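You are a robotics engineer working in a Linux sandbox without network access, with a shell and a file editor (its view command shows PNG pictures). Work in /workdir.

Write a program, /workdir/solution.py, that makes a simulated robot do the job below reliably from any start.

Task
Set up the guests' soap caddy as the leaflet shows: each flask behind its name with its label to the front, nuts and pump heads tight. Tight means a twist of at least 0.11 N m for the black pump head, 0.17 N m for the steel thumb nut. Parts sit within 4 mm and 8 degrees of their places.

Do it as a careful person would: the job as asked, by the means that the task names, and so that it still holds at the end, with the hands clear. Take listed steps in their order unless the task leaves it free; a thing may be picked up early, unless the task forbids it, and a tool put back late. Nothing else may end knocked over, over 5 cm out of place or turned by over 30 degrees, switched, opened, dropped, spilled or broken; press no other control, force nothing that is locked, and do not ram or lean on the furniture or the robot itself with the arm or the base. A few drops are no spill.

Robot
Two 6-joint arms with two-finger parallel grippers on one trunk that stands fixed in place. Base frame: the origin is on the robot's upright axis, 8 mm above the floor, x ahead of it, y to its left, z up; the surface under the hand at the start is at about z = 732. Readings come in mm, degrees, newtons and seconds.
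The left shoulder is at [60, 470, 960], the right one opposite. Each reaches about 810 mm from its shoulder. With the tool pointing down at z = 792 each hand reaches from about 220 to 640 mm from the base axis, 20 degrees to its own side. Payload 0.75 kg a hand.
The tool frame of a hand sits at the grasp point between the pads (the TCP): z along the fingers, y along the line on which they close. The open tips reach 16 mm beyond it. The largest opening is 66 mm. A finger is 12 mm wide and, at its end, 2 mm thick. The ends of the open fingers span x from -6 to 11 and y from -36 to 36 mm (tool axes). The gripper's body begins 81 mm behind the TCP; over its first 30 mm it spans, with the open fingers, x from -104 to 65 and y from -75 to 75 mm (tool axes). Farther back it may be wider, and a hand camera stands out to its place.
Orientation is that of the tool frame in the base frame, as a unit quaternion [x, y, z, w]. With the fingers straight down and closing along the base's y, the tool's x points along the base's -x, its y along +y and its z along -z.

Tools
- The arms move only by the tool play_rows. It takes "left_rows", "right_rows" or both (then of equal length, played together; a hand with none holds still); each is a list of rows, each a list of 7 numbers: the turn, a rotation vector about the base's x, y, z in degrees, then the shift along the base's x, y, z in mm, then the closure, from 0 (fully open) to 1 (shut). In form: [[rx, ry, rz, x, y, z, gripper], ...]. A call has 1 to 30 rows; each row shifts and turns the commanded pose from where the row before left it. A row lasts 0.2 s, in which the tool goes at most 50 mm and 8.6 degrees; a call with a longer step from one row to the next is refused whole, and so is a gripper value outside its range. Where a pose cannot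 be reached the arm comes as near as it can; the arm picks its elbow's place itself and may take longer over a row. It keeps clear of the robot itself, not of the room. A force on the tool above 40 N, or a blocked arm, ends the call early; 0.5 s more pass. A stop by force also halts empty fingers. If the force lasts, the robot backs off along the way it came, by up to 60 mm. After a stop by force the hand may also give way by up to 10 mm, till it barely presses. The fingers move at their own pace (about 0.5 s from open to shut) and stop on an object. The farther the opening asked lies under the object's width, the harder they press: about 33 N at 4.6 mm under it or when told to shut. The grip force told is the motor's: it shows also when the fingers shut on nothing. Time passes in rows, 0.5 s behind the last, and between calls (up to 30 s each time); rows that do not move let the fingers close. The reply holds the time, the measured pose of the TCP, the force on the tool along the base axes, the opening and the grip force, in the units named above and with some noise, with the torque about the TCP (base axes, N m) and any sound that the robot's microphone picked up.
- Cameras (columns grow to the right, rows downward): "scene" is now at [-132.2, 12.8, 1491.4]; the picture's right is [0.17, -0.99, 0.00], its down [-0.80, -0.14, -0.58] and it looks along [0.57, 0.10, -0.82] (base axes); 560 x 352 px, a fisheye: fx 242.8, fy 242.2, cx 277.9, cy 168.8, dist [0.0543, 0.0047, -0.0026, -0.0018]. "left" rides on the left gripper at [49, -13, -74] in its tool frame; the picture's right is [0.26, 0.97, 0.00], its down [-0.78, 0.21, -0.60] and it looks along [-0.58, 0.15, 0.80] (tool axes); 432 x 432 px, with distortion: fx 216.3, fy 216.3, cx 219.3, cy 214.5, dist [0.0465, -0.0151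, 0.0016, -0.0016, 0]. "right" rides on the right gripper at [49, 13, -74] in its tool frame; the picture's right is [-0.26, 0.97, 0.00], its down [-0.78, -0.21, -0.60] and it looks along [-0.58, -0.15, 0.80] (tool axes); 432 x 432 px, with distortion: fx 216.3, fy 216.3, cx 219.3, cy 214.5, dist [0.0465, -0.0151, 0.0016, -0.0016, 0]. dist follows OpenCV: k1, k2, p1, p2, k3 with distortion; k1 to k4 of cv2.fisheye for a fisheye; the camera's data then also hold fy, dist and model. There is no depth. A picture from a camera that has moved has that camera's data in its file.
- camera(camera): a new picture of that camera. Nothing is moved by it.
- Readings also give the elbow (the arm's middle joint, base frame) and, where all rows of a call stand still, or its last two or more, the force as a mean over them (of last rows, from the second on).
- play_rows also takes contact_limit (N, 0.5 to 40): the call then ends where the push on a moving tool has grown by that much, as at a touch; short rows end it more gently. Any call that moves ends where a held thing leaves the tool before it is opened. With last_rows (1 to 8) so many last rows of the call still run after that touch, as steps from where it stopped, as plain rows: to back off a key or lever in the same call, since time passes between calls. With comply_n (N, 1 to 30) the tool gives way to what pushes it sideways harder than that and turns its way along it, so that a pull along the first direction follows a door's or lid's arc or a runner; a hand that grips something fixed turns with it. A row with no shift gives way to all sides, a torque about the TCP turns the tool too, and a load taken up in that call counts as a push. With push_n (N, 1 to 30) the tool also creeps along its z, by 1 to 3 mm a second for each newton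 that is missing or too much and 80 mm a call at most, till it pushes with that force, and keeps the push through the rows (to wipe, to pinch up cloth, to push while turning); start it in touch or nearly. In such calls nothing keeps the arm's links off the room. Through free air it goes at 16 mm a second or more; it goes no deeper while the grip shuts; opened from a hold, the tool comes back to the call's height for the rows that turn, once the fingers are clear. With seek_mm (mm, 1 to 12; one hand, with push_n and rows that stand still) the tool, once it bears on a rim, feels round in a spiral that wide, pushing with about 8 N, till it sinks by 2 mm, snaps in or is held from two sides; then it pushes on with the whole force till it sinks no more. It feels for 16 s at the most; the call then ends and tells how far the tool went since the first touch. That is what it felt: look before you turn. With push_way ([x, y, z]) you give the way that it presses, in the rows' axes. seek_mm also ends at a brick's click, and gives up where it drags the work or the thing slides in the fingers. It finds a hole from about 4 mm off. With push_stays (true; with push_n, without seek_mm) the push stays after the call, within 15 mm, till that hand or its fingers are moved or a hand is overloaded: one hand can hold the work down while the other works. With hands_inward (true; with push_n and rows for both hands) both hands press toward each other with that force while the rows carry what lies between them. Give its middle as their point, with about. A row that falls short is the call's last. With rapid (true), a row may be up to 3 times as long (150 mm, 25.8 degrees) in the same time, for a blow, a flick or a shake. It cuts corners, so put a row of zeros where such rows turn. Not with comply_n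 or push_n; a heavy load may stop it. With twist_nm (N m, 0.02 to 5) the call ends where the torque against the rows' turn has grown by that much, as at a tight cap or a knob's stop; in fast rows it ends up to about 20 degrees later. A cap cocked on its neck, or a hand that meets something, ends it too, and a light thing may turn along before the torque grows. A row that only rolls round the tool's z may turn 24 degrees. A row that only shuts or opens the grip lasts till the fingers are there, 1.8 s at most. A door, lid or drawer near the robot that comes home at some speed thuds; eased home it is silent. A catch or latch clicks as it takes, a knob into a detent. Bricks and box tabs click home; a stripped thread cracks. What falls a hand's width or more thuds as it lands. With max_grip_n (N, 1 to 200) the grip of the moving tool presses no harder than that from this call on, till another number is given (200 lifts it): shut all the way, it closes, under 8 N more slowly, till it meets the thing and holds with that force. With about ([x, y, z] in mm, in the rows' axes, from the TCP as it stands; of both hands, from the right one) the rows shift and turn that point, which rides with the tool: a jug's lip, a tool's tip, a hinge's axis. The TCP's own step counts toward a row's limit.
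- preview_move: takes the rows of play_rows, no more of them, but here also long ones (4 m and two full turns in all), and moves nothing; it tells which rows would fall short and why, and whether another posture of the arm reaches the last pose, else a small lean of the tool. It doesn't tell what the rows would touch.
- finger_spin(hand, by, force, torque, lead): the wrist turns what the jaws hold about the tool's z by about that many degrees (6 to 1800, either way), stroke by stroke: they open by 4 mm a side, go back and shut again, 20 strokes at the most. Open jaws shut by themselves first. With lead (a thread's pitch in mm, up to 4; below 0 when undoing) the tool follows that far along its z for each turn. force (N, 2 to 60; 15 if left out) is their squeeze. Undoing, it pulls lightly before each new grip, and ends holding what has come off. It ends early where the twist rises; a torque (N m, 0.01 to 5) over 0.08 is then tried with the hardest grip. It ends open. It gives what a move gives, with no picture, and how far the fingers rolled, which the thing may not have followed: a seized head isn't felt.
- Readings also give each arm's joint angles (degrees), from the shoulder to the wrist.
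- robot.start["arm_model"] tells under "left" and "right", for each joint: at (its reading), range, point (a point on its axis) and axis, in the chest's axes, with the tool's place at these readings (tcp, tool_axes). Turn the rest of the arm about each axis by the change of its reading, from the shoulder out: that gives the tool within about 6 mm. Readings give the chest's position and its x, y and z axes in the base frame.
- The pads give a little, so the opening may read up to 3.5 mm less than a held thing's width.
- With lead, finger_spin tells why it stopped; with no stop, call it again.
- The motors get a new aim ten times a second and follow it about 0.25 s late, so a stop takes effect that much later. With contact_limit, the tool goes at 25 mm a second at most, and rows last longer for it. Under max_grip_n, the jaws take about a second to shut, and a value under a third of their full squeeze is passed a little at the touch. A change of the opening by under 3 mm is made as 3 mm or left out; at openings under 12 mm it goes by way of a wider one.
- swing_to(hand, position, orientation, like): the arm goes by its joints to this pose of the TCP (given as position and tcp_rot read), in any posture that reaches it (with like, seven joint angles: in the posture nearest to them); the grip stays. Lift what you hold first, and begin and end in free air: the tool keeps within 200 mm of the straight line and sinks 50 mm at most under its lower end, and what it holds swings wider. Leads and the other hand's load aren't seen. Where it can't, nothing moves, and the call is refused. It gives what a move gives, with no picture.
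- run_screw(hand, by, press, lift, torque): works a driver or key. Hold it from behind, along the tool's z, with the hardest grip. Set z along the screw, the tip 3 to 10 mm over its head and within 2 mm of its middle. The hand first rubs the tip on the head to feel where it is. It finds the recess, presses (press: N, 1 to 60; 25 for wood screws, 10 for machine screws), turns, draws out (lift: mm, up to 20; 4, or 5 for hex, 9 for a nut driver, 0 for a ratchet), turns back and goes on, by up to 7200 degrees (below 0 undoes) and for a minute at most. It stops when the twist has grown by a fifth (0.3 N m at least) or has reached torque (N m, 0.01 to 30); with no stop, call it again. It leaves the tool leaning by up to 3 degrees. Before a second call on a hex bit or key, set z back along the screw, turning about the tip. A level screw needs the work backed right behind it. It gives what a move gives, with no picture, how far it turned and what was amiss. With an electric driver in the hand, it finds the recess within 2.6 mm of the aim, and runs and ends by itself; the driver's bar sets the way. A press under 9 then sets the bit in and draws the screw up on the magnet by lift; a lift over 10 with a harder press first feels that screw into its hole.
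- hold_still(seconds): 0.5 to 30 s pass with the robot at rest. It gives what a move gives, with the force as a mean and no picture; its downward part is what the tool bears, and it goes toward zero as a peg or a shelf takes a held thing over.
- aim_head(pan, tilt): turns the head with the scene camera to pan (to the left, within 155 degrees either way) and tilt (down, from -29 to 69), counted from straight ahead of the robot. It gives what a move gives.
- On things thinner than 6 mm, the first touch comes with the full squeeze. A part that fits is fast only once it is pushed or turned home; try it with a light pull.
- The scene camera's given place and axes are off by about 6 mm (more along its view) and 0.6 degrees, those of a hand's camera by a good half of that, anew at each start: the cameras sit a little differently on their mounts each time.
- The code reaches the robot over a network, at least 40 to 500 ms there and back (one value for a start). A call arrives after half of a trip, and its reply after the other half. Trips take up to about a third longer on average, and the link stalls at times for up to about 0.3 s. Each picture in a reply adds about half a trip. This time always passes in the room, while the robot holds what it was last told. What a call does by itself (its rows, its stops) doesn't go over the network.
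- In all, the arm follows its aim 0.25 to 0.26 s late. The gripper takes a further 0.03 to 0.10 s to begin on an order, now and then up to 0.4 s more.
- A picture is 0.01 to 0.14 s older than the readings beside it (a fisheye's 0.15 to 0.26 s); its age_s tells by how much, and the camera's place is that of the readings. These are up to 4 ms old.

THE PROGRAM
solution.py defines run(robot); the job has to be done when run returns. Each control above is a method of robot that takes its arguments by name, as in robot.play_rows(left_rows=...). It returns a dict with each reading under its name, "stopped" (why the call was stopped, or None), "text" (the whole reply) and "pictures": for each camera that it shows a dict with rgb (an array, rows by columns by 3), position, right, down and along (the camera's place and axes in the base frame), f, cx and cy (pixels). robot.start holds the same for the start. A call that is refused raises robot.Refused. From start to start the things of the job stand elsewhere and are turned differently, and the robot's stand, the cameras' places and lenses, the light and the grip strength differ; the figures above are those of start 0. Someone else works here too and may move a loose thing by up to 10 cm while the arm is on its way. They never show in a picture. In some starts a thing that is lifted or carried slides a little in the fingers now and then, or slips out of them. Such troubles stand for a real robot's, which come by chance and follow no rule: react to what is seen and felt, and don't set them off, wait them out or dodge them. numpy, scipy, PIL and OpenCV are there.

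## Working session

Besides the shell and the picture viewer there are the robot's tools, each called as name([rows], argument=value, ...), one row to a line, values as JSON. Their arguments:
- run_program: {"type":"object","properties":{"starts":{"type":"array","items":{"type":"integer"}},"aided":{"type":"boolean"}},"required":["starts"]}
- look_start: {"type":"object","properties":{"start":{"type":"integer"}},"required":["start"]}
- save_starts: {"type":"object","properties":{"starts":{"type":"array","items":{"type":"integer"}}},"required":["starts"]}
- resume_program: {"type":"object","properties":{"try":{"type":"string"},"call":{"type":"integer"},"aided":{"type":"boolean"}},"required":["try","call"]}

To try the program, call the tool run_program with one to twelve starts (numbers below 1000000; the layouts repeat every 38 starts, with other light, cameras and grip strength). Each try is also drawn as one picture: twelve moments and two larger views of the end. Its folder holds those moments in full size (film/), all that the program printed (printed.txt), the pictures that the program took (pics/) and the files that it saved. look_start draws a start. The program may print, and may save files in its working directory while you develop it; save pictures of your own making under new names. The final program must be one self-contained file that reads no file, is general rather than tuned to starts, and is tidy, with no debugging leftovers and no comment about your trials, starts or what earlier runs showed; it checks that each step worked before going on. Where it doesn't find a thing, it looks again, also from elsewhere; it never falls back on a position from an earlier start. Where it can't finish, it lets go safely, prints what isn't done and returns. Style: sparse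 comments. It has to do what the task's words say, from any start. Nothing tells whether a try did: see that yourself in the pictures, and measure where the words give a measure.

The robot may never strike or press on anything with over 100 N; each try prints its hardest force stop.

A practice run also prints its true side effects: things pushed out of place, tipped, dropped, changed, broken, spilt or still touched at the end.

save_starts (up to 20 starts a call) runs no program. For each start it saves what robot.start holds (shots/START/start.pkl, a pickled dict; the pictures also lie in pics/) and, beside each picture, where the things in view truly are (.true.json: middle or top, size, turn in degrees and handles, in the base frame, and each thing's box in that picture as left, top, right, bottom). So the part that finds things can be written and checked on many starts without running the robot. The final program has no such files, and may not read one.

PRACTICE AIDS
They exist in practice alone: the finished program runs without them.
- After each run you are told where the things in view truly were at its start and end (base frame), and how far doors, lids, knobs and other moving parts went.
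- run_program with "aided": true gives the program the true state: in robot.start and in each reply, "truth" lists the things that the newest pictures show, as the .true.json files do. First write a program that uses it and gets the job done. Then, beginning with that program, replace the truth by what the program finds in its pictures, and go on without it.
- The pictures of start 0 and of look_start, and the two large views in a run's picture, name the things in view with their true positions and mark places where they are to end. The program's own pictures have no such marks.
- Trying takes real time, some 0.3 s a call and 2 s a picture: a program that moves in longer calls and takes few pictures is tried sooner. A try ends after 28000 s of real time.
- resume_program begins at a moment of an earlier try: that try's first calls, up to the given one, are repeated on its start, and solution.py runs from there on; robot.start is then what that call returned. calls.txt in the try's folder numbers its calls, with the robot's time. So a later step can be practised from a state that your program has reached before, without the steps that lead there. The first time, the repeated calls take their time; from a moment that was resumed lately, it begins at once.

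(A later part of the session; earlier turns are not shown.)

```bash
cd /workdir; cat src/47_plans.py src/48_search.py
```

```text
# ---------------------------------------------------------------- choosing grips

# width: between the pads; opening: of the jaws around it; tips: height of the fingertips on the part.
# Heights over its seat: lift, from where it comes straight down; entry, where it can catch; inside, where it is past that.
Handling = namedtuple("Handling", "width opening tips lift entry inside", defaults=(0, 0, 0))
HANDLING = {"dish": Handling(1.5, 17.5, 6, 26, 5.5, 2.2), "flask": Handling(23, 43, 124, 56, 34.5, 29),
            "plate": Handling(42, 53, -3, 40, 21, 10), "nut": Handling(23, 37, 2.5, 25, 3, 1.5),
            "pump": Handling(31.5, 44, 2.5, 118, 8, 4), "pump's top": Handling(21, 34, 37.5),
            "pump's tube": Handling(3.5, 22, -35)}
Grip = namedtuple("Grip", "hand handling lean tool")
# aside: a shift that takes the part out from under something before it is lifted.
Move = namedtuple("Move", "cost grip holder local final aside", defaults=(BLOCKED, None, None, None, False, np.eye(4)))
LEANS = (0, 10, 20, 30, 38, 45, 52, -10, -20, -30, -38)
FLAT_LEANS = (60, 70, 80, 90, 105, 120, 135, -50, -65, -80, -95, -115)
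APPROACH = 56
NOZZLE = np.linspace((0, -12, 43), (0, -28, 40), 6)
bulk_for = functools.cache(Bulk)


def kind(name):
    return name.split()[-1]


def lift_from(holder, name):
    return 28 if holder in ("table", "rest") else HANDLING[kind(name)].lift


def backed(tool, distance):
    return tool @ shift(0, 0, -distance)


def hold_at(point, bearing, lean):
    """A tool pose that points toward the bearing as it leans, with its lowest fingertip corner level with the point."""
    rise = max((16 - PAD[2]) * np.cos(lean * RAD) + 5.5 * abs(np.sin(lean * RAD)), 5.5)
    return shift(point + rise * UP) @ spin(bearing) @ turn(0, -lean, 0) @ DOWNWARD @ shift(-PAD)


def holds(part):
    """Tool poses in the part's frame, with their leans, extra costs and the piece that is gripped."""
    tips = HANDLING[part].tips
    if part == "dish":
        for x, y, bearing, lean in itertools.product((-35, 0, 35), (-17.3, 17.3), (0, 180), LEANS):
            yield hold_at(vec(x, y, tips), bearing, lean), lean, abs(x) / 15, part
    elif part == "plate":
        for x, aslant, bearing, lean in itertools.product((-20, 0, 20), (-20, -14, -8, 0, 8, 14, 20), (0, 180), LEANS):
            slanted = shift(x, 0, 3) @ turn(aslant, 0, 0) @ shift(0, 0, -3 - 0.27 * abs(aslant))
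            yield slanted @ hold_at(tips * UP, bearing, lean), lean, abs(x) / 5 + abs(aslant) / 6, part
            if not aslant:
                yield hold_at(vec(x, 0, 0.8), bearing, lean), lean, abs(x) / 5 + 8, part
    else:
        for bearing, lean in itertools.product(range(0, 360, 15), LEANS + FLAT_LEANS):
            yield hold_at(tips * UP, bearing, lean), lean, (lean < 0) / 2, part
            if part == "pump":
                yield hold_at(HANDLING["pump's top"].tips * UP, bearing, lean), lean, (lean < 0) / 2 + 1, "pump's top"
            for lower in (0, 30) if part == "pump" and abs(lean) > 75 else ():
                yield hold_at((HANDLING["pump's tube"].tips - lower) * UP, bearing, lean), lean, 3 + lower / 30, "pump's tube"


def nozzle_gap(tool, opening):
    """Between a pump's nozzle and the fingers of a tool that is given in the pump's frame."""
    fingers = bulk_for(opening).planes[len(HAND):]
    return (fingers[..., :3] @ apply(inverse(tool), NOZZLE).T + fingers[..., 3:]).max(1).min() - 3


@functools.cache
def ways_to_hold(name):
    """Grips with their costs."""
    found = []
    for tool, lean, cost, piece in holds(kind(name)):
        handling = HANDLING[piece]
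        planes, own = bulk_for(handling.opening).planes, apply(inverse(tool), POINTS[name][::3])
        if name in FLASKS + PUMPS and (planes[..., :3] @ own.T + planes[..., 3:]).max(1).min() < 1:
            continue
        if name in PUMPS and (nozzle_gap(tool, handling.width) < 1.5
                              or min(nozzle_gap(backed(tool, k), handling.opening) for k in (0, 15, 30, 45)) < 3.5):
            continue
        cost += 2.2 + abs(lean) / 40 if lean in FLAT_LEANS else (lean / 40) ** 2
        found += [(cost, Grip(hand, handling, lean, tool)) for hand in HANDS]
    return found


def ranked(options):
    return sorted((option for option in options if option[0] < BLOCKED), key=lambda option: option[0])


def some(options, count):
    """The best of the ranked options and a sample of the rest."""
    return options[:count] + options[count::len(options) // count + 1]


def vacant(world, pose, but=None):
    return all(norm(world.pose(name)[:3, 3] - pose[:3, 3]) > 20 for name in world.things() if name != but)


def cheaper(*moves):
    return min(moves, key=lambda move: move.cost)


class Planner:
    """Finds a grip that takes a part from where it is to its seat, or else to a place in between."""

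    def __init__(self, world, name, held=None):
        self.world, self.name, self.room = world, name, Room(world, [name])
        self.exits, self.leeway = ([], 4) if held else (self.ways_out(), 0)
        self.first = [(0, held)] if held else ranked(
            (self.direct(self.exits, [option]).cost, option[1]) for option in ways_to_hold(name))

    def ways_out(self):
        """The part's present place, with the shifts that free it."""
        here = Move(0, None, self.world.parent[self.name], self.world.local[self.name])
        own = apply(self.world.pose(self.name), POINTS[self.name])
        above = self.room.points[self.room.heights > own[:, 2].min() + 17]
        overhead, around, found = cKDTree(above[:, :2]), cKDTree(above), []
        if here.holder not in ("table", "rest") or overhead.query(own[:, :2])[0].min() > 5:
            return [here]
        least, rise = min(around.query(own)[0].min() - 0.5, 5), 7 if self.name in PUMPS else 3
        for bearing in range(0, 360, 15):
            cost = 0
            for distance in range(4, 160, 4):
                aside = shift(apply(spin(bearing), (distance, 0, rise)))
                gap = around.query(apply(aside, own), distance_upper_bound=20)[0].min()
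                cost += 0.08 + max(12 - gap, 0) / 40
                if gap < least:
                    break
                if overhead.query(apply(aside, own)[:, :2], distance_upper_bound=20)[0].min() > 18:
                    found.append(here._replace(cost=cost, aside=aside))
                    break
        return ranked(found)[:4] or [here._replace(cost=10)]

    def cost(self, grip, place):
        pose = self.world.pose(place.holder) @ place.local
        tool, total, lift = pose @ grip.tool, place.cost, lift_from(place.holder, self.name)
        back = APPROACH * (not place.final or kind(self.name) in THREADS)
        if tool[2, 2] > 0:
            return BLOCKED
        for at in (tool, raised(place.aside @ tool, lift), backed(tool, back)):
            if total < BLOCKED:
                total += 2 * self.world.strain(grip.hand, at)
        for at in (tool, raised(place.aside @ tool, 25), backed(tool, back / 2)):
            if total < BLOCKED:
                total += self.room.crowding(bulk_for(grip.handling.opening), raised(at, self.leeway))
        if place.final and kind(self.name) in THREADS:
            total += min(self.world.strain(grip.hand, pose @ spin(-45) @ grip.tool), 0.5 if self.name in PUMPS else 3)
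        return total

    def direct(self, places, grips=None, bound=BLOCKED):
        move = Move(bound)
        for cost, grip in self.first if grips is None else grips:
            for place in places:
                if cost + place.cost < move.cost:
                    move = cheaper(move, place._replace(cost=cost + self.cost(grip, place), grip=grip))
        return move

    def best(self, seats):
        lying = tilt_of(self.world.pose(self.name)) > 45
        if lying:
            seats = seats + [stop._replace(cost=stop.cost + 2) for stop in some(self.stops(), 40)]
        move = self.direct(seats)
        if not self.first or move.cost < min(self.first[0][0], 6 * lying) + 3 + 3 * lying:
            return move
        options = [option for option in ways_to_hold(self.name) if option[0] < 5 and (option[1].lean > 55 or not lying)]
        last = ranked((self.direct(seats, [option], 12).cost, option[1]) for option in options)
        stops = self.free_spots(LYING.get(kind(self.name), [])) if lying else self.stops()
        for stop in some(stops, 150) if last else ():
            there = self.direct([stop], some(self.first, 7), move.cost - last[0][0] - 0.3)
            if there.grip:
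                onward = self.direct([stop._replace(cost=0)], some(last, 40 if lying else 7), move.cost - there.cost)
                move = there._replace(cost=there.cost + onward.cost) if onward.grip else move
        return move

    def stops(self):
        """Where the part can be left upright for a while."""
        world, name = self.world, self.name
        if name == "plate" and "rest" in world.local:
            return [Move(4, None, "rest", shift(0, y, REST_TOP) @ spin(yaw)) for y in (0, -14, 14) for yaw in (0, 180)]
        if name not in PUMPS:
            return self.free_spots([np.eye(4)])
        return [Move(2, None, task.holder, task.local @ spin(yaw)) for task in STEPS[-1] for yaw in range(0, 360, 20)
                if vacant(world, world.pose(task.holder) @ task.local, name)]

    def free_spots(self, attitudes):
        """Places on the bare table, which cost more far away and close to other things."""
        tree, here, found = cKDTree(self.room.points[::3, :2]), self.world.pose(self.name)[:2, 3], []
        yaws = range(0, 360, 360 if self.name in NUTS else 45)
        for x, y in itertools.product(range(250, 580, 40), range(-600, 601, 40)):
            if cv2.pointPolygonTest(self.world.table_edge, (x, y), True) > 90:
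                for attitude, yaw in itertools.product(attitudes, yaws):
                    spot = shift(x, y, 0) @ spin(yaw) @ attitude
                    gap = tree.query(apply(spot, POINTS[self.name][::7])[:, :2], distance_upper_bound=60)[0].min()
                    if gap > 20:
                        found.append(Move(2.5 + max(55 - gap, 0) / 15 + norm(here - (x, y)) / 600, None, "table", spot))
        return ranked(found)


def best_stroke(world, name, options, wanted):
    """Of the grips with costs, the one that turns the part best clockwise, and how far it can."""
    room, pose, known = Room(world, [name]), world.pose(name), {}

    def possible(grip, angle):
        tool = spin(-angle) @ grip.tool
        key = (*grip[:3], round(heading(tool[:3, 1]) / 7.5) % 48)
        if key not in known:
            tools = [backed(pose @ tool, k) for k in (0, APPROACH / 2, APPROACH)]
            known[key] = (all(world.strain(grip.hand, at) < 0.9 for at in tools[::2])
                          and all(room.crowding(bulk_for(grip.handling.opening), at) < 1.5 for at in tools))
        return known[key]

    strokes = []
    for cost, grip in options:
        angle = next((k for k in np.arange(0, 250, 7.5) if not possible(grip, k)), 250) - 7.5
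        strokes.append(((min(angle, wanted) + angle / 1000) / (1.5 + cost), grip, min(angle, wanted)))
    return max(strokes, key=lambda stroke: stroke[0])[1:]
# ---------------------------------------------------------------- searching the table

CELL = 3
GRID = np.stack(np.mgrid[120:930:CELL, -840:780:CELL], axis=-1).astype(np.float32)
SYMMETRY = {"dish": 180, "plate": 180, "stand": 180, "flask": 90, "nut": 1}


def tint_of(name):
    finish = FINISHES[SHAPES[name][0].finish]
    return finish if finish in TINTS else None


def depth_map(picture, bodies, tint):
    """How far one sees past the known bodies; not at all where they have the tint that is sought."""
    rows, columns = picture.free.shape
    pixels = np.stack(np.meshgrid(np.arange(1.5, columns, 4), np.arange(1.5, rows, 4)), axis=-1)
    depth, finish, _ = cast(bodies, picture.pose[:3, 3], picture.rays(pixels))
    depth[np.array([name.split()[0] == tint for name in FINISHES])[finish]] = 0
    depth = np.minimum(depth, 2000).astype(np.float32).reshape(pixels.shape[:2])
    return cv2.resize(cv2.erode(depth, np.ones((3, 3))), (columns, rows), interpolation=cv2.INTER_NEAREST)


def plan_view(picture, depth, tint, height):
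    """A picture laid on the grid at a height: where it shows, and its tint or its edges' doubled angles."""
    points = np.dstack([GRID, np.full(GRID.shape[:2], height, np.float32)])
    pixels = picture.project(points).astype(np.float32)
    shown = picture.shows(points) & (sample(depth, pixels) > norm(points - picture.pose[:3, 3], axis=2) - 5)
    if tint:
        return shown, shown * sample(picture.tint(tint), pixels)
    tone = sample(picture.tone, cv2.resize(pixels, None, fx=2, fy=2)) * np.float32([1, 2, 2])
    slope = (cv2.Scharr(tone, cv2.CV_32F, 0, 1) + 1j * cv2.Scharr(tone, cv2.CV_32F, 1, 0)) / 32
    edges = np.sum(slope ** 2, axis=2) / (np.sum(np.abs(slope) ** 2, axis=2) + (0.012 + picture.grain) ** 2)
    return shown, shown * edges.reshape(len(GRID), 2, -1, 2).mean((1, 3))


def table_edge(views, floor):
    """The outline of the table top."""
    shown, bare = (sum(k) for k in zip(*[plan_view(*view, "bare", floor) for view in views]))
    bare = cv2.morphologyEx(np.uint8(bare > 0.45 * shown + 0.4), cv2.MORPH_OPEN, np.ones((7, 7)))
    return cv2.convexHull(GRID[bare == bare.max()])


def label_signs(picture, bodies, flask):
    """For each face of the first body: up to 1 if it shows a label, down to -1 if it is bare."""
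    patch = np.stack(np.meshgrid(np.linspace(-11, 11, 5), -22.6, np.linspace(52, 92, 7)), axis=-1).reshape(-1, 3)
    eye, tint, signs = picture.pose[:3, 3], picture.tint(tint_of(flask)), np.zeros(4)
    for face in range(4):
        pose = bodies[0][1] @ spin(90 * face)
        points = apply(pose, patch)
        rays = unit(points - eye)
        facing = np.mean(rays @ pose[:3, 1])
        seen = picture.shows(points) & (cast(bodies, eye, rays)[0] > norm(points - eye, axis=1) - 3)
        if facing > 0.08 and seen.mean() > 0.3:
            sign = np.clip(1.25 - 5 * sample(tint, picture.project(points[seen])).mean(), -1, 1)
            signs[face] = sign * seen.mean() * np.clip(4 * facing - 0.7 if sign > 0 else 3 * facing - 0.2, 0, 1)
    return signs


def stencil(name, attitude):
    """Level layers of points, with weights for a tint or with doubled angles for edges."""
    tint, solids = tint_of(name), SHAPES[name]
    if tint:
        solids = [solid for solid in solids if FINISHES[solid.finish] == tint]
        corners = apply(attitude, np.concatenate([solid.points for solid in solids]))
        low, high = corners.min(0), corners.max(0)
        plane = np.stack(np.mgrid[low[0] - 12:high[0] + 12:1.5, low[1] - 12:high[1] + 12:1.5, 0:1], axis=-1)[:, :, 0]
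        planes = [plane + height * UP for height in low[2] + (high[2] - low[2]) * vec(0.12, 0.38, 0.64, 0.9)]
        own = apply(inverse(attitude), planes)
        inside = np.any([(own @ solid.planes[:, :3].T + solid.planes[:, 3]).max(3) < 0 for solid in solids], axis=0)
        for plane, section in zip(planes, inside):
            ring = (cv2.distanceTransform(np.uint8(~section), cv2.DIST_L2, 3) < 7) & ~section
            weights = (section - (0.8 if name in PUMPS else 0.5) * ring * section.sum() / ring.sum()) / inside.sum()
            yield plane[0, 0, 2], plane[section | ring], weights[section | ring]
        return
    ends = apply(attitude, np.concatenate([solid.edges(apply(inverse(attitude), 1e4 * UP)) for solid in solids if solid.drawn]))
    ends = ends[np.abs(ends[:, 0, 2] - ends[:, 1, 2]) < 0.5]
    lines = [np.linspace(a, b, int(norm(a - b)) + 2) for a, b in ends]
    points, ways = np.concatenate([line[1:] for line in lines]), np.concatenate([np.diff(line, axis=0) for line in lines])
    weights = (unit(ways) @ [1j, -1, 0]) ** 2 * norm(ways, axis=1) / norm(ways, axis=1).sum()
    for height in np.unique(points[:, 2].round()):
        layer = points[:, 2].round() == height
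        if layer.mean() > 0.15:
            yield height, points[layer], weights[layer]


def likely_poses(views, floor, area, name, attitude, count):
    """The places on the table where a thing in this attitude agrees best with (picture, depth map) views."""
    tint, layers, peaks = tint_of(name), [], []
    for height, points, weights in stencil(name, attitude):
        shown, cue = (sum(k) for k in zip(*[plan_view(*view, tint, floor + height) for view in views]))
        layers.append((points, weights, [cv2.GaussianBlur(np.float32(k), (0, 0), 0.6) for k in (cue.real, cue.imag, shown)]))
    radius = max(norm(points[:, :2], axis=1).max() for points, _, _ in layers)
    period, half = SYMMETRY.get(kind(name), 360) if tilt_of(attitude) < 5 else 360, int(radius / CELL) + 1
    allowed = cv2.fillConvexPoly(np.zeros(GRID.shape[:2], np.float32), np.int32((area - GRID[0, 0])[..., ::-1] / CELL), 1)
    for yaw in np.linspace(0, period, int(period * RAD * radius / (10 if tint else 5 + radius / 60)) + 1, endpoint=False):
        score = np.zeros(GRID.shape[:2], np.float32)
        for points, weights, fields in layers:
            cells = tuple(np.rint(apply(spin(yaw), points)[:, :2].T / CELL).astype(int) + half)
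            turned = weights * np.exp(2j * yaw * RAD * (not tint))
            for field, values in zip(fields, (turned.real, turned.imag, -0.08 * np.abs(weights))):
                kernel = np.zeros((2 * half + 1,) * 2, np.float32)
                np.add.at(kernel, cells, values)
                score += cv2.filter2D(field, -1, kernel, borderType=cv2.BORDER_CONSTANT) if values.any() else 0
        score *= allowed
        for _ in range(count):
            i, j = np.unravel_index(score.argmax(), score.shape)
            peaks.append((score[i, j], GRID[i, j], yaw))
            score[max(i - 6, 0):i + 7, max(j - 6, 0):j + 7] = 0
    chosen = []
    for score, point, yaw in sorted(peaks, key=lambda peak: -peak[0]):
        if all(norm(point - at) > max(radius / 2, 18) or abs(wrap(yaw - turned, period)) > 30 for _, at, turned in chosen):
            chosen.append((score, point, yaw))
    return [(score, shift(*point, 0) @ spin(yaw) @ attitude) for score, point, yaw in chosen[:count]]
```

```bash
cd /workdir; cat src/50_arms.py src/60_finder.py
```

```text
# ---------------------------------------------------------------- moving an arm

class Setback(Exception):
    """A step did not work and has to be tried anew."""


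def lead_for(hand, joints, way):
    """How far each joint's command has to lead it, against friction and weight, to move it this way."""
    frames = arm_frames(hand, joints)
    load = (frames[4][:2, 3] + frames[6][:2, 3]) / 2
    friction = vec(0.13, 0.47 + 0.00165 * norm(load - frames[0][:2, 3]), 0.3, 0.15, 0.22, 0.1)
    return friction * (np.sign(way) - vec(0, 1, 1, 0, 0, 0))


class Arm:
    def __init__(self, rig, hand):
        self.rig, self.world, self.hand = rig, rig.world, hand
        self.lead, self.closure = lead_for(hand, self.joints, 0), 0.0

    @property
    def tool(self):
        return self.world.pose(self.hand)

    @property
    def opening(self):
        return self.rig.readings[self.hand + "_grip_width"]

    @property
    def twist(self):
        return self.rig.readings[self.hand + "_torque"][2]

    @property
    def joints(self):
        return joints_for(self.hand, self.world.reading[self.hand])

    def play(self, steps, **options):
        rows = [[*map(float, step), self.closure] for step in steps]
        for first in range(0, len(rows), 30):
            stopped = self.rig.call("play_rows", **{self.hand + "_rows": rows[first:first + 30]}, **options)
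            if stopped:
                self.lead = np.zeros(6)
                return stopped
        return None

    def open_to(self, opening, **options):
        self.closure = float(np.clip(1 - opening / FULL_OPENING, 0, 1))
        self.play(np.zeros((3, 6)), **options)

    def drive(self, targets, pace=30.0, care=0.9, touching=False, **options):
        """Moves through joint angles, leading each joint by its friction. Tells why it stopped early."""
        joints, lead, steps = self.joints, self.lead, []

        def advance(start, change, stride):
            step = step_between(*[arm_frames(self.hand, k)[-1] for k in (start, start + change)])
            count = int(max(norm(step[3:]) / stride, norm(step[:3]) / min(8, stride / 2))) + 1
            steps.extend([step / count] * count)

        for target in targets:
            if target[2] < min(JOINT_LOW[2] - 12, joints[2]):
                raise Setback(f"the {self.hand} hand cannot reach so far")
            change = wrap(target - joints)
            slack = (lead_for(self.hand, target, change) - lead) * care * (np.abs(change) > 0.02)
            early = slack * (np.abs(slack).max() > 0.45 and not touching)
            if early.any():
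                advance(joints + lead, early, 35)
            advance(joints + lead + early, change + slack - early, pace)
            joints, lead = joints + change, lead + slack
        stopped = self.play(steps + [np.zeros(6)] * 2, **options)
        if not stopped:
            short = wrap(joints - self.joints)
            self.lead = lead + short
            if not touching:
                moved = ((change - short) * np.sign(change) > 0.05) & (np.abs(change) > 0.02)
                low, high, moving = (lead_for(self.hand, joints, way) for way in (-1, 1, change))
                self.lead = np.where(moved, moving, np.clip(self.lead, low, high))
        return stopped

    def follow(self, path, **options):
        return self.drive([self.world.joints_at(self.hand, tool) for tool in path], **options)

    def miss(self, goal, point):
        """The turn that is missing to the goal, and the shift of a point in the tool's frame."""
        return np.r_[step_between(self.tool, goal)[:3], apply(goal, point) - apply(self.tool, point)]

    def trim(self, goal, point, sink=0.0, **options):
        """A fine move of a point toward the upright through its goal. The shoulder, which sticks most, only ever sinks."""
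        weights, joints, step = vec(0.5, 0.5, 2, 3, 3, 0.1 + bool(sink)), self.joints, self.miss(goal, point)
        gain = np.linalg.solve(twists(apply(self.tool, point)), joint_twists(arm_frames(self.hand, joints)))
        solver = np.linalg.pinv(gain * vec(1, bool(sink), 0, 1, 1, 1) * weights[:, None], 1e-4) * weights
        return self.drive([joints + solver @ np.r_[0.85 * step[:5], -sink]], care=0.8, **options)

    def lower(self, goal, point, entry, until):
        """Sinks a point toward its goal in short steps, each aimed anew. Tells whether it got low enough."""
        heights, waits = [-self.miss(goal, point)[5]], 0
        while len(heights) < 25 and heights[-1] > until:
            steps = 3 if heights[-1] < entry + 4 else 7
            if len(heights) > steps and heights[-1 - steps] - heights[-1] < 2:
                self.lead[1] += 0.3 * steps
                break
            aiming = waits < 3 and entry + 1.5 < heights[-1] < entry + 7 and norm(self.miss(goal, point)[2:5]) > 0.9
            stopped = self.trim(goal, point, 0 if aiming else 2.7)
            if stopped:
                raise Setback(stopped)
            waits += aiming
            heights += [] if aiming else [-self.miss(goal, point)[5]]
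            self.rig.tried("step", self.miss(goal, point))
        return heights[-1] <= until

    def relax(self):
        """Stops pressing."""
        joints = self.joints
        lead = np.clip(self.lead, lead_for(self.hand, joints, -1), lead_for(self.hand, joints, 1))
        lead = (lead + lead_for(self.hand, joints, 0)) / 2
        step, self.lead = step_between(*[arm_frames(self.hand, joints + k)[-1] for k in (self.lead, lead)]), lead
        self.play([step / 3] * 3)

    def settle(self, goal, point, within, tries=4):
        """Brings a point of the tool's frame over its place at the goal."""
        for _ in range(tries):
            miss = self.miss(goal, point)
            if norm(miss[3:]) > 3 or norm(miss[:2]) > 1.2:
                stopped = self.follow([goal], care=0.85)
            elif norm(miss[2:5]) > within:
                stopped = self.trim(goal, point)
            else:
                return
            if stopped:
                raise Setback(stopped)


GOOD_FIT = 0.38


def support(match):
    return (match.score - GOOD_FIT) * match.length ** 0.5


def fits(name, match):
    """Whether a match shows the thing; None if it is out of view. A nut's lower edges fade into its shadow."""
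    return bool(match.score > GOOD_FIT - 0.08 * (name in NUTS)) if match.length > 20 else None


def park_pose(hand):
    return shift(270, 410 * SIDE[hand], 1090) @ DOWNWARD


def other(hand):
    return HANDS[hand == "left"]


class Rig:
    """The robot, its latest readings and what is known of the world."""

    def __init__(self, robot):
        self.robot, self.world, self.readings = robot, World(), {}
        self.note(robot.start)
        self.arms = {hand: Arm(self, hand) for hand in HANDS}

    def note(self, readings):
        self.readings = readings
        for hand in HANDS:
            turned = Rotation.from_quat(readings[hand + "_tcp_rot"]).as_rotvec(degrees=True)
            self.world.read(hand, shift(readings[hand + "_position"]) @ turn(turned))

    def call(self, control, **arguments):
        self.note(getattr(self.robot, control)(**arguments))
        return self.readings["stopped"]

    def snap(self, camera):
        return Picture(camera, self.robot.camera(camera=camera)["pictures"][camera], self.readings)

    def load(self, hand):
        return next(iter(self.world.children(hand)), None)

    def travel(self, hand, goal):
        world, arm, partner, load = self.world, self.arms[hand], self.arms[other(hand)], self.load(hand)
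        if norm(step_between(arm.tool, goal)) < 12:
            return
        room = Room(world, [load], [arm_points(partner.hand, partner.tool, partner.opening)])
        bulk = Bulk(arm.opening, apply(world.local[load], CORNERS[load]) if load else None)
        way = route(world, room, bulk, hand, goal)
        if way is None:
            raise Setback(f"no clear way for the {hand} hand")
        stopped = arm.drive(way, pace=25 if load else 35)
        if stopped:
            raise Setback(stopped)

    def park(self, *hands):
        for hand in hands:
            if norm(step_between(self.arms[hand].tool, park_pose(hand))) > 40:
                self.travel(hand, park_pose(hand))

    def vantages(self, hand, points, subject=None):
        """Poses of a free hand from which its camera sees the points, with costs and directions of view."""
        world, partner, middle = self.world, self.arms[other(hand)], np.mean(points, axis=0)
        room = Room(world, more=[arm_points(partner.hand, raised(partner.tool, k), FULL_OPENING) for k in (0, -50)])
        bulk, bodies = bulk_for(FULL_OPENING), self.bodies(hand, subject)[bool(subject):]
        for turned, lean, distance in itertools.product(range(-120, 121, 20), (0, 20, 35, 50, 62), (130, 170, 220, 280, 360)):
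            bearing = heading(middle - SHOULDER[hand]) + turned
            tool = shift(middle) @ spin(bearing) @ turn(0, -lean, 0) @ DOWNWARD @ shift(0.2 * distance - 32, 0, -distance)
            cost = world.strain(hand, tool)
            if cost < 1.5 and room.gaps(bulk, tool).min() > 30 and abs(backed(tool, HAND_LENGTH)[1, 3]) < 640:
                eye = apply(tool, CAMERA_MOUNT[hand][:3, 3])
                hidden = cast(bodies, eye, unit(points - eye))[0] < norm(points - eye, axis=1) - 10
                cost += 4 * hidden.mean() + distance / 120 + abs(lean - 45) / 50 + (turned / 90) ** 2
                yield cost, hand, tool, unit(middle - eye)

    def bodies(self, camera, first=None):
        names = sorted(self.world.things(), key=lambda name: name != first)
        bodies = [(SHAPES[name], self.world.pose(name)) for name in names] + [(PLATFORM, np.eye(4))]
        for hand, arm in self.arms.items():
            if hand != camera:
                frames = arm_frames(hand, joints_for(hand, arm.tool))
                bodies += finger_bodies(arm.tool, arm.opening) + [(HAND, arm.tool), (LINK, frames[1]), (LINK, frames[2])]
        return bodies

    def picture(self, camera):
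        picture = self.snap(camera)
        if camera in HANDS:
            self.align(picture)
            picture.cover(finger_bodies(self.world.pose(camera), self.arms[camera].opening), 3)
        else:
            self.world.place("scene camera", picture.pose, (0.6, 0.6, 0.6, 5, 5, 8))
        return picture

    def align(self, picture):
        if picture.camera in HANDS:
            self.world.read(picture.camera, picture.given_pose @ inverse(CAMERA_MOUNT[picture.camera]))
        picture.pose = self.world.pose(picture.camera + " camera")

    def recalled(self, pictures):
        """Goes through earlier pictures, with the arms in the filter put where they were for each."""
        latest = self.readings
        for picture in pictures:
            self.note(picture.readings)
            self.align(picture)
            yield picture
        self.note(latest)

    def gauge_camera(self, hand):
        """Finds a hand camera's place on its mount from the fingers in its picture."""
        world, name = self.world, hand + " camera"
        picture = self.snap(hand)
        picture.pose, tool = world.pose(name), world.pose(hand)
        match = Match(picture, finger_bodies(tool, self.arms[hand].opening), tool, world.doubt(hand, name, tool), 2)
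        if match.score > 0.3:
            world.correct(world.relative_gain(hand, name, tool), match.information, match.evidence)
        return match.score > 0.3

    def match(self, picture, name):
        camera, pose = picture.camera + " camera", self.world.pose(name)
        picture.pose = self.world.pose(camera)
        return Match(picture, self.bodies(picture.camera, name), pose, self.world.doubt(name, camera, pose))

    def accept(self, picture, name, match):
        camera = picture.camera + " camera"
        gain = self.world.relative_gain(name, camera, self.world.pose(name))
        self.world.correct(gain, match.information, match.evidence)
        picture.pose = self.world.pose(camera)

    def fit(self, picture, name, lenient=True):
        """Corrects a thing's pose by the picture, allowing for a slip or a nudge if it fits badly."""
        world, match = self.world, self.match(picture, name)
        if lenient and match.length > 20 and match.score < 0.6 and world.parent[name] in ("table", "rest", *HANDS):
            covariance = world.covariance.copy()
            world.loosen(name, (2, 9, 2, 5, 0.3, 6) if world.parent[name] in HANDS else (0, 0, 4, 7, 7, 0))
            second = self.match(picture, name)
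            if second.score > max(match.score + 0.15, 0.45) and second.length > 0.7 * match.length:
                match = second
            else:
                world.covariance = covariance
        if fits(name, match):
            self.accept(picture, name, match)
            if name in FLASKS:
                world.note_label(name, label_signs(picture, self.bodies(picture.camera, name), name))
        return match

    def look(self, camera, names):
        picture = self.picture(camera)
        return picture, {name: self.fit(picture, name) for name in names}
# ---------------------------------------------------------------- finding the things

BORNE_OUT = 0.09


# Where a hand takes its pictures of the table: x, y toward its own side, yaw outward and lean.
TOUR = [(430, 400, -70, 0), (380, 170, -20, 0), (280, 110, -10, -8), (380, 130, 55, 0)]
SEARCH_ORDER = ("caddy", *FLASKS, "plate", "dish", "leaflet", "stand", *PUMPS, *NUTS)


def attitudes(name):
    """Groups of ways in which a thing may rest over the table, the likelier first."""
    if name in PUMPS:
        return [LYING["pump"]]
    if name in FLASKS:
        return [[np.eye(4)], LYING["flask"][:1]]
    return [[shift(0, 0, REST_TOP)]] * (name == "plate") + [[np.eye(4)]]


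def perches(name):
    """The holes and seats in which a part may sit."""
    seats = [(task.holder, task.local) for step in STEPS for task in step if name in task.parts]
    return [("stand", shift(x, 0, STAND_TOP)) for x in SLOTS if name in PUMPS] + seats


class Finder(Rig):
    def __init__(self, robot):
        super().__init__(robot)
        self.handled = set()

    def views(self, pictures, tint):
        return [(picture, depth_map(picture, self.bodies(picture.camera), tint)) for picture in self.recalled(pictures)]

    def weigh(self, pictures, name):
        """Fits a thing to earlier pictures, the most telling first, and tells how strongly they bear it out."""
        matches = [self.match(picture, name) for picture in self.recalled(pictures)]
        order = ranked((-support(match), picture) for match, picture in zip(matches, pictures) if match.length > 20)
        if order and order[0][0] < 0:
            matches = [self.fit(picture, name, lenient=False) for picture in self.recalled(k for _, k in order)]
        return sum(map(support, matches)) / (sum(match.length ** 0.5 for match in matches) + 8)

    def choose(self, pictures, name, holder, guesses, doubt):
        """Settles on the pose that the pictures bear out best, if they bear one out."""
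        world = self.world
        world.forget(name)
        before = world.state()

        def trial(local):
            world.place(name, local, np.zeros(6), holder)
            world.loosen(name, doubt)
            result = (self.weigh(pictures, name), world.local[name], world.state())
            self.tried(name, result[0])
            world.restore(before)
            return result

        results = sorted(map(trial, guesses), key=lambda result: -result[0])
        results += [trial(local) for score, local, _ in results[:2] if score > max(results[0][0] - 0.05, 0)]
        score, _, state = max(results, key=lambda result: result[0], default=(0, None, None))
        if score > BORNE_OUT:
            world.restore(state)
        return score > BORNE_OUT

    def search(self, pictures, name):
        world = self.world
        world.forget(name)
        for holder, local in perches(name):
            guesses = [local @ spin(yaw) for yaw in range(0, 360, 60 if name in PUMPS else 360)]
            doubt = (1, 1, 20 if name in PUMPS else 2, 1.5, 1.5, 0.5 if holder == "stand" else 3)
            if (holder in world.local and (holder == "stand" or name in self.handled)
                    and vacant(world, world.pose(holder) @ local) and self.choose(pictures, name, holder, guesses, doubt)):
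                return True
        # The hands' cameras are known well enough for a search only after they have seen something.
        views = self.views(pictures if world.things() else pictures[:1], tint_of(name))
        for group in attitudes(name):
            table, lying = world.pose("table"), tilt_of(group[0]) > 5
            doubt = (6, 6, 10, 5, 5, 4) if lying else (0, 0, 10 if name in FLASKS else 3, 5, 5, 0.1)
            found = [(score, local) for attitude in group
                     for score, local in likely_poses(views, table[2, 3], world.table_edge, name, attitude, 5)
                     if vacant(world, table @ local, "rest")]
            guesses = [local for score, local in found if score > (0.4 if lying else 0.7) * max(k for k, _ in found)]
            if self.choose(pictures, name, "table", guesses, doubt if world.things() else (0, 0, 4, 25, 15, 0.1)):
                if name in PUMPS:
                    self.choose(pictures, name, "table", [world.local[name] @ spin(k) for k in range(0, 360, 45)], doubt)
                if name == "plate" and group[0][2, 3]:
                    world.place("rest", inverse(group[0]), (0.1, 0.1, 1, 2, 2, 0.1), name)
                    world.attach("rest", "table")
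                return name in world.local
        return False

    def tour(self, offset):
        """Pictures of the whole table."""
        self.park(*HANDS)
        pictures = [self.picture("scene")]
        for hand, side in SIDE.items():
            if not self.load(hand):
                self.arms[hand].open_to(FULL_OPENING)
            for x, y, yaw, lean in TOUR:
                view = shift(x - offset, (y + offset) * side, 1070) @ spin((yaw - offset / 2) * side) @ turn(0, -lean, 0)
                self.travel(hand, within_reach(hand, view @ DOWNWARD))
                pictures.append(self.picture(hand))
            self.park(hand)
            pictures.append(self.picture(hand))
        return pictures

    def take_stock(self, pictures, trusted=()):
        """Checks the known things against the pictures and searches them for the others."""
        world = self.world
        for name in SEARCH_ORDER:
            if name in world.local and name not in trusted:
                world.loosen(name, (0, 0, 2, 3, 3, 0))
                before = world.state()
                if self.weigh(pictures, name) < (0 if world.children(name) else BORNE_OUT):
                    world.restore(before)
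                    world.forget(name)
        for name in SEARCH_ORDER:
            if name in ("caddy", "plate") and not self.handled:
                world.table_edge = table_edge(self.views(pictures, "bare"), world.pose("table")[2, 3])
            if name not in world.local:
                self.search(pictures, name)

    def close_ups(self, points, count, subject=None):
        """Pictures of the points from several sides."""
        self.park(*HANDS)
        options, pictures = [view for hand in HANDS for view in self.vantages(hand, points, subject)], []
        while options and len(pictures) < count:
            _, hand, tool, way = ranked(options)[0]
            self.park(other(hand))
            self.arms[hand].open_to(FULL_OPENING)
            self.travel(hand, tool)
            pictures.append(self.look(hand, [name for name in ("caddy", "stand") if name in self.world.local])[0])
            options = [view for view in options if view[3] @ way < 0.82]
        return pictures

    def find_label(self, flask):
        """Looks at a flask from the side until only one of its faces can have the label."""
        for _ in range(3):
            signs, options = self.world.labels.get(flask, np.zeros(4)), []
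            faces = np.nonzero(signs > signs[0] - 0.6)[0]
            for face, hand in itertools.product(faces, HANDS) if len(faces) > 1 else ():
                pose = self.world.pose(flask) @ spin(90 * face)
                views = self.vantages(hand, apply(pose, box(11, (-23,), (55, 72, 90))), flask)
                options += [view for view in views if view[3] @ pose[:3, 1] > 0.33]
            if not options:
                return len(faces) == 1
            _, hand, tool, _ = ranked(options)[0]
            self.park(other(hand))
            self.travel(hand, tool)
            self.look(hand, ["caddy", flask])
        return False
```

```bash
cd /workdir; cat src/70_skills.py src/80_job.py
```

```text
# ---------------------------------------------------------------- handling the parts

class Worker(Finder):
    def __init__(self, robot):
        super().__init__(robot)
        self.grips, self.turned = {}, {}

    def held(self, name):
        """The grip in which a part is held now, if any."""
        hand = self.world.parent.get(name)
        return self.grips[hand]._replace(tool=inverse(self.world.local[name])) if hand in HANDS else None

    def has_hold(self, hand):
        return self.arms[hand].opening > self.grips[hand].handling.width / 2

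    def watch(self, hand, name, points):
        """Brings a free hand's camera to where it sees most of the points. Tells whether it could."""
        views = ranked(self.vantages(hand, points, name))
        if views:
            self.arms[hand].open_to(FULL_OPENING)
            self.travel(hand, views[0][2])
        return bool(views)

    def see(self, camera, name, *others):
        """Takes a picture and fits the thing. Tells whether it is where it was thought; None if it is out of view."""
        world, before = self.world, self.world.local[name]
        marks = [k for k in dict.fromkeys(("plate" if self.turned else "caddy", "stand", *others)) if k in world.local]
        matches = self.look(camera, [k for k in marks if k != name] + [name])[1]
        if sum((matches[k].score - 0.25) * matches[k].length for k in others) < -20:
            raise Setback(f"the {others[-1]} is not where it was")
        if name in FLASKS and norm(step_between(before, world.local[name])[:3]) > 60:
            raise Setback(f"the label of the {name} is on another side")
        return fits(name, matches[name])

    def close_on(self, name, grip):
        arm = self.arms[grip.hand]
        arm.settle(self.world.pose(name) @ grip.tool, PAD, within=1, tries=5)
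        arm.open_to(0)
        self.grips[grip.hand] = grip
        if abs(arm.opening - grip.handling.width) > 4 or not self.has_hold(grip.hand):
            raise Setback(f"the grip missed the {name}")

    def grasp(self, name, grip, stages=(APPROACH - 10, 20, 0)):
        """Closes in on a part along the fingers, with a look before each stage."""
        world, arm = self.world, self.arms[grip.hand]
        arm.open_to(grip.handling.opening)
        self.travel(grip.hand, backed(world.pose(name) @ grip.tool, APPROACH))
        for distance in stages:
            world.loosen(name, (0, 0, 0.5, 1, 1, 0))
            if not self.see(grip.hand, name):
                raise Setback(f"the {name} is not where it was")
            arm.settle(backed(world.pose(name) @ grip.tool, distance), PAD, within=2, tries=3)
        if distance:
            arm.follow([backed(world.pose(name) @ grip.tool, distance * k / 3) for k in (2, 1, 0)], pace=10)
        self.close_on(name, grip)

    def withdraw(self, hand):
        """Opens the jaws and draws them back along the fingers, or upward where there is more room."""
        arm, opening, room = self.arms[hand], self.grips[hand].handling.opening, Room(self.world)
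        arm.open_to(opening)
        ways = [[within_reach(hand, away(arm.tool, APPROACH * k / 4)) for k in (1, 2, 3, 4)] for away in (backed, raised)]
        along, upward = (sum(room.crowding(bulk_for(opening), tool) for tool in way) for way in ways)
        arm.follow(ways[int(upward + 1 < along)], pace=15)

    def take(self, name, hand, local):
        self.world.place(name, local, np.zeros(6), hand)
        self.world.loosen(name, (1.5, 2, 1.5, 1, 0.3, 1.5))

    def pick(self, name, grip, aside):
        world, arm, holder = self.world, self.arms[grip.hand], self.world.parent[name]
        self.grasp(name, grip)
        self.handled.add(name)
        miss = apply(inverse(arm.tool) @ world.pose(name) @ grip.tool, PAD) - PAD
        self.take(name, grip.hand, shift(miss * vec(1, 0, 1)) @ inverse(grip.tool))
        start, lift = arm.tool, lift_from(holder, name)
        if holder in FLASKS or name in NUTS and holder == "caddy":
            self.swing(name, grip.hand, -3, -9, touching=True, pace=3)
        if aside[2, 3]:
            arm.follow([shift(aside[:3, 3] * (k, k, 1)) @ start for k in np.linspace(0, 1, 6)], pace=6)
        stopped = arm.follow([raised(aside @ start, lift * k / 6) for k in range(1, 7)], pace=12)
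        if stopped or not self.see(grip.hand, name):
            raise Setback(f"the {name} did not come along")

    def carrying(self, name, holder, local, height=0.0):
        """The tool pose that has a held part at a height over a place, and the part's foot in the tool's frame."""
        grip = self.world.local[name]
        return raised(self.world.pose(holder) @ local @ inverse(grip), height), grip[:3, 3]

    def check_load(self, name, cameras, around=()):
        self.world.loosen(name, (0.2, 0.7, 0.2, 0.4, 0.05, 0.6))
        seen = [self.see(camera, name, *around) for camera in cameras]
        if not self.has_hold(cameras[0]) or False in seen and True not in seen:
            raise Setback(f"the {name} is not in the hand as it was")

    def hover(self, name, holder, local, heights, cameras, around=()):
        """Brings a held part down over a place in stages, with looks in between."""
        arm = self.arms[cameras[0]]
        self.check_load(name, cameras, around)
        for height in heights:
            above = -arm.miss(*self.carrying(name, holder, local))[5]
            if above > height + 30:
                arm.follow([self.carrying(name, holder, local, k)[0] for k in np.linspace(above, height, 7)[1:]], pace=15)
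            arm.settle(*self.carrying(name, holder, local, np.clip(above, height - 5, height)), within=1.5)
            self.check_load(name, cameras, around)

    def put(self, name, hand, holder, local):
        arm = self.arms[hand]
        self.travel(hand, self.carrying(name, holder, local, lift_from(holder, name))[0])
        if holder not in ("table", "rest"):
            return self.insert(name, hand, holder, local)
        self.hover(name, holder, local, [14], [hand])
        arm.lower(*self.carrying(name, holder, local), entry=0, until=-4)
        self.trace("lowered", name, holder, local)
        if -arm.miss(*self.carrying(name, holder, local))[5] > 8:
            raise Setback(f"something is under the {name}")

    def insert(self, name, hand, holder, local):
        """Lowers a part into a seat. Where it catches, it is lifted and tried again a little to one side."""
        world, arm, cameras = self.world, self.arms[hand], [hand]
        lift, entry, inside = HANDLING[kind(name)][3:]
        around = [k for k in world.children("caddy") if k != "dish"] + ["caddy"]
        rim = apply(world.pose(holder) @ local, CORNERS[name][::2] * vec(0.7, 0.7, 0))
        if name not in PUMPS and self.watch(other(hand), name, np.r_[rim + UP * (entry + 4), rim + UP * (lift + 9)]):
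            cameras.append(other(hand))
        self.hover(name, holder, local, [lift - 8, 30, entry + 9] if name in PUMPS else [entry + 13, entry + 9], cameras, around)
        for k in range(10):
            aside = apply(spin(137.5 * k), (np.sqrt(k) * (2 if name in FLASKS else 1.1), 0, 0))
            aim = shift(aside) @ local @ spin(0.4 * wrap(k, 3))
            entered = arm.lower(*self.carrying(name, holder, aim), entry, inside)
            self.trace("lowered", name, holder, local)
            arm.follow([self.carrying(name, holder, aim, -3 if entered else entry + 13)[0]], pace=6, touching=entered)
            self.check_load(name, cameras, around)
            if entered:
                break
        self.trace("down", name, holder, local)
        if not entered or np.any(np.abs(step_between(local, world.pose(name, holder))) > (5, 5, 8, 5, 5, 4.5)):
            raise Setback(f"the {name} does not go into its place")

    def leave_on(self, holder, name):
        self.world.attach(name, holder)
        self.world.loosen(name, (1, 1, 1.5, 1.5, 1.5, 1.5))
        if holder != "table":
            self.world.loosen(holder, (0, 0, 0.3, 0.7, 0.7, 0))

    def let_go(self, name, holder):
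        hand = self.world.parent[name]
        self.arms[hand].relax()
        self.leave_on(holder, name)
        self.withdraw(hand)

    def bring(self, name, seats):
        """Sets a part into one of its seats, changing grips on the way if need be, and keeps hold of it."""
        for _ in range(4):
            planner = Planner(self.world, name, self.held(name))
            move = planner.best(seats)
            if not move.grip:
                raise Setback(f"no grip takes the {name} to its place")
            self.planned(name, move)
            self.park(other(move.grip.hand))
            if not self.held(name):
                self.pick(name, move.grip, planner.direct(planner.exits, [(0, move.grip)]).aside)
            self.put(name, move.grip.hand, move.holder, move.local)
            if move.final:
                return
            self.let_go(name, move.holder)
            self.see(move.grip.hand, name)
        raise Setback(f"the {name} does not get to its place")

    def swing(self, name, hand, angle, sink=0.0, **options):
        """Turns a hand clockwise about a part's axis. Gives how far it went and why it stopped."""
        arm, axis = self.arms[hand], self.world.pose(name)[:3, 3]
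        start = arm.tool
        path = [shift(axis - UP * sink * share) @ spin(-angle * share) @ shift(-axis) @ start
                for share in np.linspace(0, 1, int(abs(angle) / 7.6) + 2)[1:]]
        stopped = arm.follow(path, **options)
        return wrap(yaw_of(start @ inverse(arm.tool)) - angle / 2) + angle / 2, stopped

    def stroke(self, name, task, hand, angle, firmly=False):
        """Turns a gripped part along its thread. Tells whether it was felt to resist."""
        world, arm, thread = self.world, self.arms[hand], THREADS[kind(name)]
        turned, stopped = self.swing(name, hand, angle, thread.pitch * angle / 360, touching=True,
                                     pace=5 if firmly else 30, twist_nm=thread.firm if firmly else thread.snug)
        twist = arm.twist
        if firmly and name in NUTS and not stopped:
            # The pads slip on a snug nut; a quick roll of the wrist draws it up further than a slow one.
            stopped = arm.play([np.r_[23 * world.reading[hand][:3, 2], 0, 0, 0]], rapid=True)
            turned, twist = turned + 23, (twist + arm.twist) / 2
        self.turned[task.title] += turned
        self.stroked(name, task, hand, angle, firmly, turned, stopped, twist)
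        sunk = thread.pitch * min(self.turned[task.title], thread.angle) / 360
        yaw = yaw_of(world.local[name]) - turned * (name in PUMPS) * (0.5 if firmly else 1)
        doubt = (0.2, 0.2, 0.1 if name in NUTS else 7 if stopped or firmly else 3, 0.5, 0.5, 0.4)
        world.place(name, task.local @ shift(0, 0, -sunk) @ spin(yaw), doubt, task.holder)
        if name in PUMPS:
            world.loosen(task.holder, (0.1, 0.1, 0.5, 0.3, 0.3, 0))
        world.loosen("caddy", (0, 0, 0.2, 0.5, 0.5, 0))
        if stopped and "torque" not in stopped:
            raise Setback(stopped)
        return bool(stopped) or twist > (0.105 if firmly else 0.17)

    def screw(self, name, task, grip=None):
        """Runs a part down its thread and tightens it. It may be in a grip already."""
        thread, resists, proofs = THREADS[kind(name)], False, 0
        if grip:
            self.stroke(name, task, grip.hand, max(best_stroke(self.world, name, [(0, grip)], 100)[1], 25))
        for count in range(70):
            left = thread.angle - self.turned[task.title]
            firmly = resists or left < 10
            grip, angle = self.grip_anew(name, grip, 40 if firmly else left, look=firmly or count % 2 == 0)
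            resists = self.stroke(name, task, grip.hand, min(angle, 14) if firmly else angle, firmly)
            proofs = proofs + 1 if firmly and resists else max(proofs - 1, 0)
            if proofs == (4 if name in NUTS else 2):
                return self.withdraw(grip.hand)
            if left < -100 and not proofs:
                self.turned[task.title] = thread.angle - 60
        raise Setback(f"the {name} does not get tight")

    def grip_anew(self, name, before, wanted, look):
        """Takes the best grip for the next stroke, a little higher than for carrying. Gives it and how far it can turn."""
        options = [(cost + 0.7 * bool(before and before.hand != grip.hand), grip._replace(tool=raised(grip.tool, 3.5)))
                   for cost, grip in ways_to_hold(name) if 0 <= grip.lean < 55]
        grip, angle = best_stroke(self.world, name, options, wanted)
        if angle < 10:
            raise Setback(f"no grip turns the {name}")
        if name in NUTS and before and before[:3] == grip[:3]:
            self.turn_back(name, grip, look)
        else:
            if before:
                self.withdraw(before.hand)
            self.park(other(grip.hand))
            self.grasp(name, grip, [APPROACH])
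        return grip, angle

    def turn_back(self, name, grip, look):
        """Opens the jaws and takes them round a nut to where their stroke starts."""
        world, arm = self.world, self.arms[grip.hand]
        arm.open_to(grip.handling.opening)
        rolled = arm.joints[5] - world.joints_at(grip.hand, world.pose(name) @ grip.tool)[5]
        gone = wrap(yaw_of(world.pose(name) @ grip.tool @ inverse(arm.tool)) - rolled) + rolled
        arm.follow([world.pose(name) @ spin(-k) @ grip.tool for k in np.linspace(gone, 0, int(abs(gone) / 7.6) + 2)[1:]])
        if look and self.see(grip.hand, "plate", name) is False:
            raise Setback("the plate is not where it was")
        self.close_on(name, grip)
# ---------------------------------------------------------------- the job

ATTEMPTS = 6


class Job(Worker):
    def __init__(self, robot):
        super().__init__(robot)
        self.done, self.setbacks, self.surveys, self.unsure = {}, Counter(), 0, True

    def begin(self):
        for hand, arm in self.arms.items():
            arm.follow([raised(arm.tool, max(1060 - arm.tool[2, 3], 0))])
            arm.drive(np.linspace(arm.joints, joints_for(hand, park_pose(hand)), 12)[1:])
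        self.call("aim_head", pan=0, tilt=50)
        for hand in HANDS:
            self.gauge_camera(hand)

    def survey(self):
        pictures = self.tour((0, 40, -30)[self.surveys % 3])
        self.surveys += 1
        self.take_stock(pictures, [*self.done.values(), *map(self.load, HANDS)])

    def miss(self, name, task):
        """How far a part is from its seat: tilt, yaw, sideways and upward."""
        pose = inverse(task.local) @ self.world.pose(name, task.holder)
        yaw = 0 if name in NUTS else min(abs(wrap(yaw_of(pose) - k)) for k in task.yaws)
        return vec(tilt_of(pose), yaw, norm(pose[:2, 3]), pose[2, 3])

    def part_for(self, task):
        """The part in the hand or on this seat, else one that stands near, else one that lies."""
        world = self.world
        begun = [k for step in STEPS for k in step if k.title in self.turned and k.title != task.title]
        names = [name for name in task.parts if name not in self.done.values() and not any(self.is_on(name, k) for k in begun)]
        known = [name for name in names if name in world.local and task.holder in world.local]
        name = min(known, default=names[0], key=lambda k: (
            not self.held(k), self.miss(k, task)[0] > 45, self.miss(k, task)[2]))
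        if name in PUMPS and not self.held(name) and (not known or tilt_of(world.pose(name)) > 45):
            if known or "stand" in world.local:
                points = (apply(world.pose(name), CORNERS[name]) if known
                          else apply(world.pose("stand"), box(SLOTS, (-45, 0, 45), (25,))))
                self.search(self.close_ups(points, 4, name if known else None), name)
        if name not in world.local or task.holder not in world.local:
            raise Setback(f"the {kind(name)} or its place is not to be seen")
        return name

    def is_on(self, name, task):
        return self.world.parent.get(name) == task.holder and self.miss(name, task)[2] < 10

    def perform(self, task):
        name, grip = self.part_for(task), None
        if name in FLASKS and not self.held(name):
            self.find_label(name)
        if not (self.is_on(name, task) and (task.title in self.turned or np.all(self.miss(name, task) < (4, 7, 3.5, 3)))):
            self.turned.pop(task.title, None)
            seats = [Move(0, None, task.holder, task.local @ spin(yaw), True) for yaw in task.yaws]
            if name in PUMPS:
                seats += [Move(15 + abs(yaw) / 60, None, task.holder, task.local @ spin(yaw), True) for yaw in range(-160, 181, 20)]
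            self.bring(name, seats)
            grip = self.held(name)
            if kind(name) not in THREADS:
                self.let_go(name, task.holder)
        if kind(name) in THREADS:
            if grip:
                self.park(other(grip.hand))
            self.leave_on(task.holder, name)
            self.turned.setdefault(task.title, 0)
            self.screw(name, task, grip)
        self.inspect(name, task)
        self.done[task.title] = name

    def inspect(self, name, task):
        world, thread = self.world, THREADS.get(kind(name))
        sunk = thread.pitch * thread.angle / 360 if thread else 0
        world.attach(name, task.holder)
        world.loosen(name, (0.5, 0.5, 1, 1, 1, 1.5))
        if not any([self.see(hand, name) for hand in HANDS]):
            pictures = self.close_ups(apply(world.pose(name), CORNERS[name][1::2]), 2, name)
            if not pictures or self.weigh(pictures, name) <= 0:
                raise Setback(f"the {name} is not in its place")
        if name in FLASKS:
            self.find_label(name)
        self.trace("left", name, task.holder, task.local)
        if np.any(self.miss(name, task) > (4, 180 if thread else 7, 3.5, 3 - sunk)):
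            raise Setback(f"the {name} does not sit right")
        seat = task.local @ shift(0, 0, -sunk) @ spin(yaw_of(world.local[name]))
        world.pin(name, task.holder, seat, (0.4, 0.4, FREE, 1.2, 1.2, 0.5))

    def regain(self, hand):
        """After a setback: takes a hand clear, with its part if it still has one that is not stuck."""
        world, arm, name = self.world, self.arms[hand], self.load(hand)
        arm.relax()
        if name and self.has_hold(hand):
            height = apply(world.pose(name, "table"), CORNERS[name])[:, 2].min()
            rise = np.clip(190 - height, 0, lift_from(None, name))
            if not arm.follow([within_reach(hand, raised(arm.tool, rise * k / 4)) for k in (1, 2, 3, 4)], pace=12):
                if self.find_in_hand(name, hand):
                    return
                self.set_down(name)
        if name:
            world.forget(name)
        if hand in self.grips and (name or Room(world).gaps(bulk_for(FULL_OPENING), arm.tool).min() < 25):
            self.withdraw(hand)

    def find_in_hand(self, name, hand):
        """Finds out how far a part has swung between the pads. Tells whether it could."""
        world, pictures = self.world, [self.picture(hand)]
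        if self.watch(other(hand), name, apply(world.pose(name), CORNERS[name])):
            pictures.append(self.picture(other(hand)))
        kept = world.state()
        guesses = [shift(PAD) @ turn(0, k, 0) @ shift(-PAD) @ world.local[name] for k in (0, -12, 12, -25, 25, -45, 45, -70, 70)]
        found = self.choose(pictures, name, hand, guesses, (1.5, 5, 1.5, 4, 0.3, 4))
        if found:
            world.labels.update(kept["labels"])
        else:
            world.restore(kept)
        return found

    def set_down(self, name):
        planner = Planner(self.world, name, self.held(name))
        move = planner.direct(some(planner.stops(), 200) + some(planner.free_spots(LYING["pump"] * (name in PUMPS)), 200))
        if not move.grip:
            raise Setback(f"no place to set the {name} down")
        self.put(name, move.grip.hand, move.holder, move.local)
        self.let_go(name, move.holder)

    def recover(self):
        for hand in HANDS:
            self.regain(hand)
        self.survey()

    def work(self):
        for step in STEPS:
            while waiting := [task for task in step if task.title not in self.done]:
                if all(self.setbacks[task.title] >= ATTEMPTS for task in waiting):
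                    return
                self.attempt(waiting)

    def attempt(self, tasks):
        task = min(tasks, key=lambda task: self.setbacks[task.title])
        try:
            if self.unsure:
                self.recover()
                self.unsure = False
            task = min((task for task in tasks if self.setbacks[task.title] < ATTEMPTS), key=self.precedence)
            self.perform(task)
            self.finished(task)
        except (Setback, self.robot.Refused) as setback:
            print(f"Setback at the {task.title}: {setback}")
            self.setbacks[task.title] += 1
            self.unsure = True

    def precedence(self, task):
        """A part in the hand comes first. Seats are filled from the side that is far from the loose parts."""
        world = self.world
        loose = [world.pose(name)[:3, 3] for name in world.things()
                 if kind(name) == kind(task.parts[0]) and name not in self.done.values()]
        far = norm((world.pose(task.holder) @ task.local)[:3, 3] - np.mean(loose, axis=0)) if loose and task.holder in world.local else 0
        return not any(map(self.held, task.parts)), self.setbacks[task.title] // 2, -far

    def finish(self):
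        """Leaves both hands empty and clear of the work."""
        for hand in HANDS * 2:
            try:
                self.regain(hand)
                if self.load(hand):
                    self.set_down(self.load(hand))
                self.park(hand)
            except (Setback, self.robot.Refused) as setback:
                print(setback)
        undone = [task.title for step in STEPS for task in step if task.title not in self.done]
        print("Not done: " + ", ".join(undone) if undone else "The caddy is set up.")


def run(robot):
    job = Job(robot)
    try:
        job.begin()
        job.work()
    finally:
        job.finish()
```

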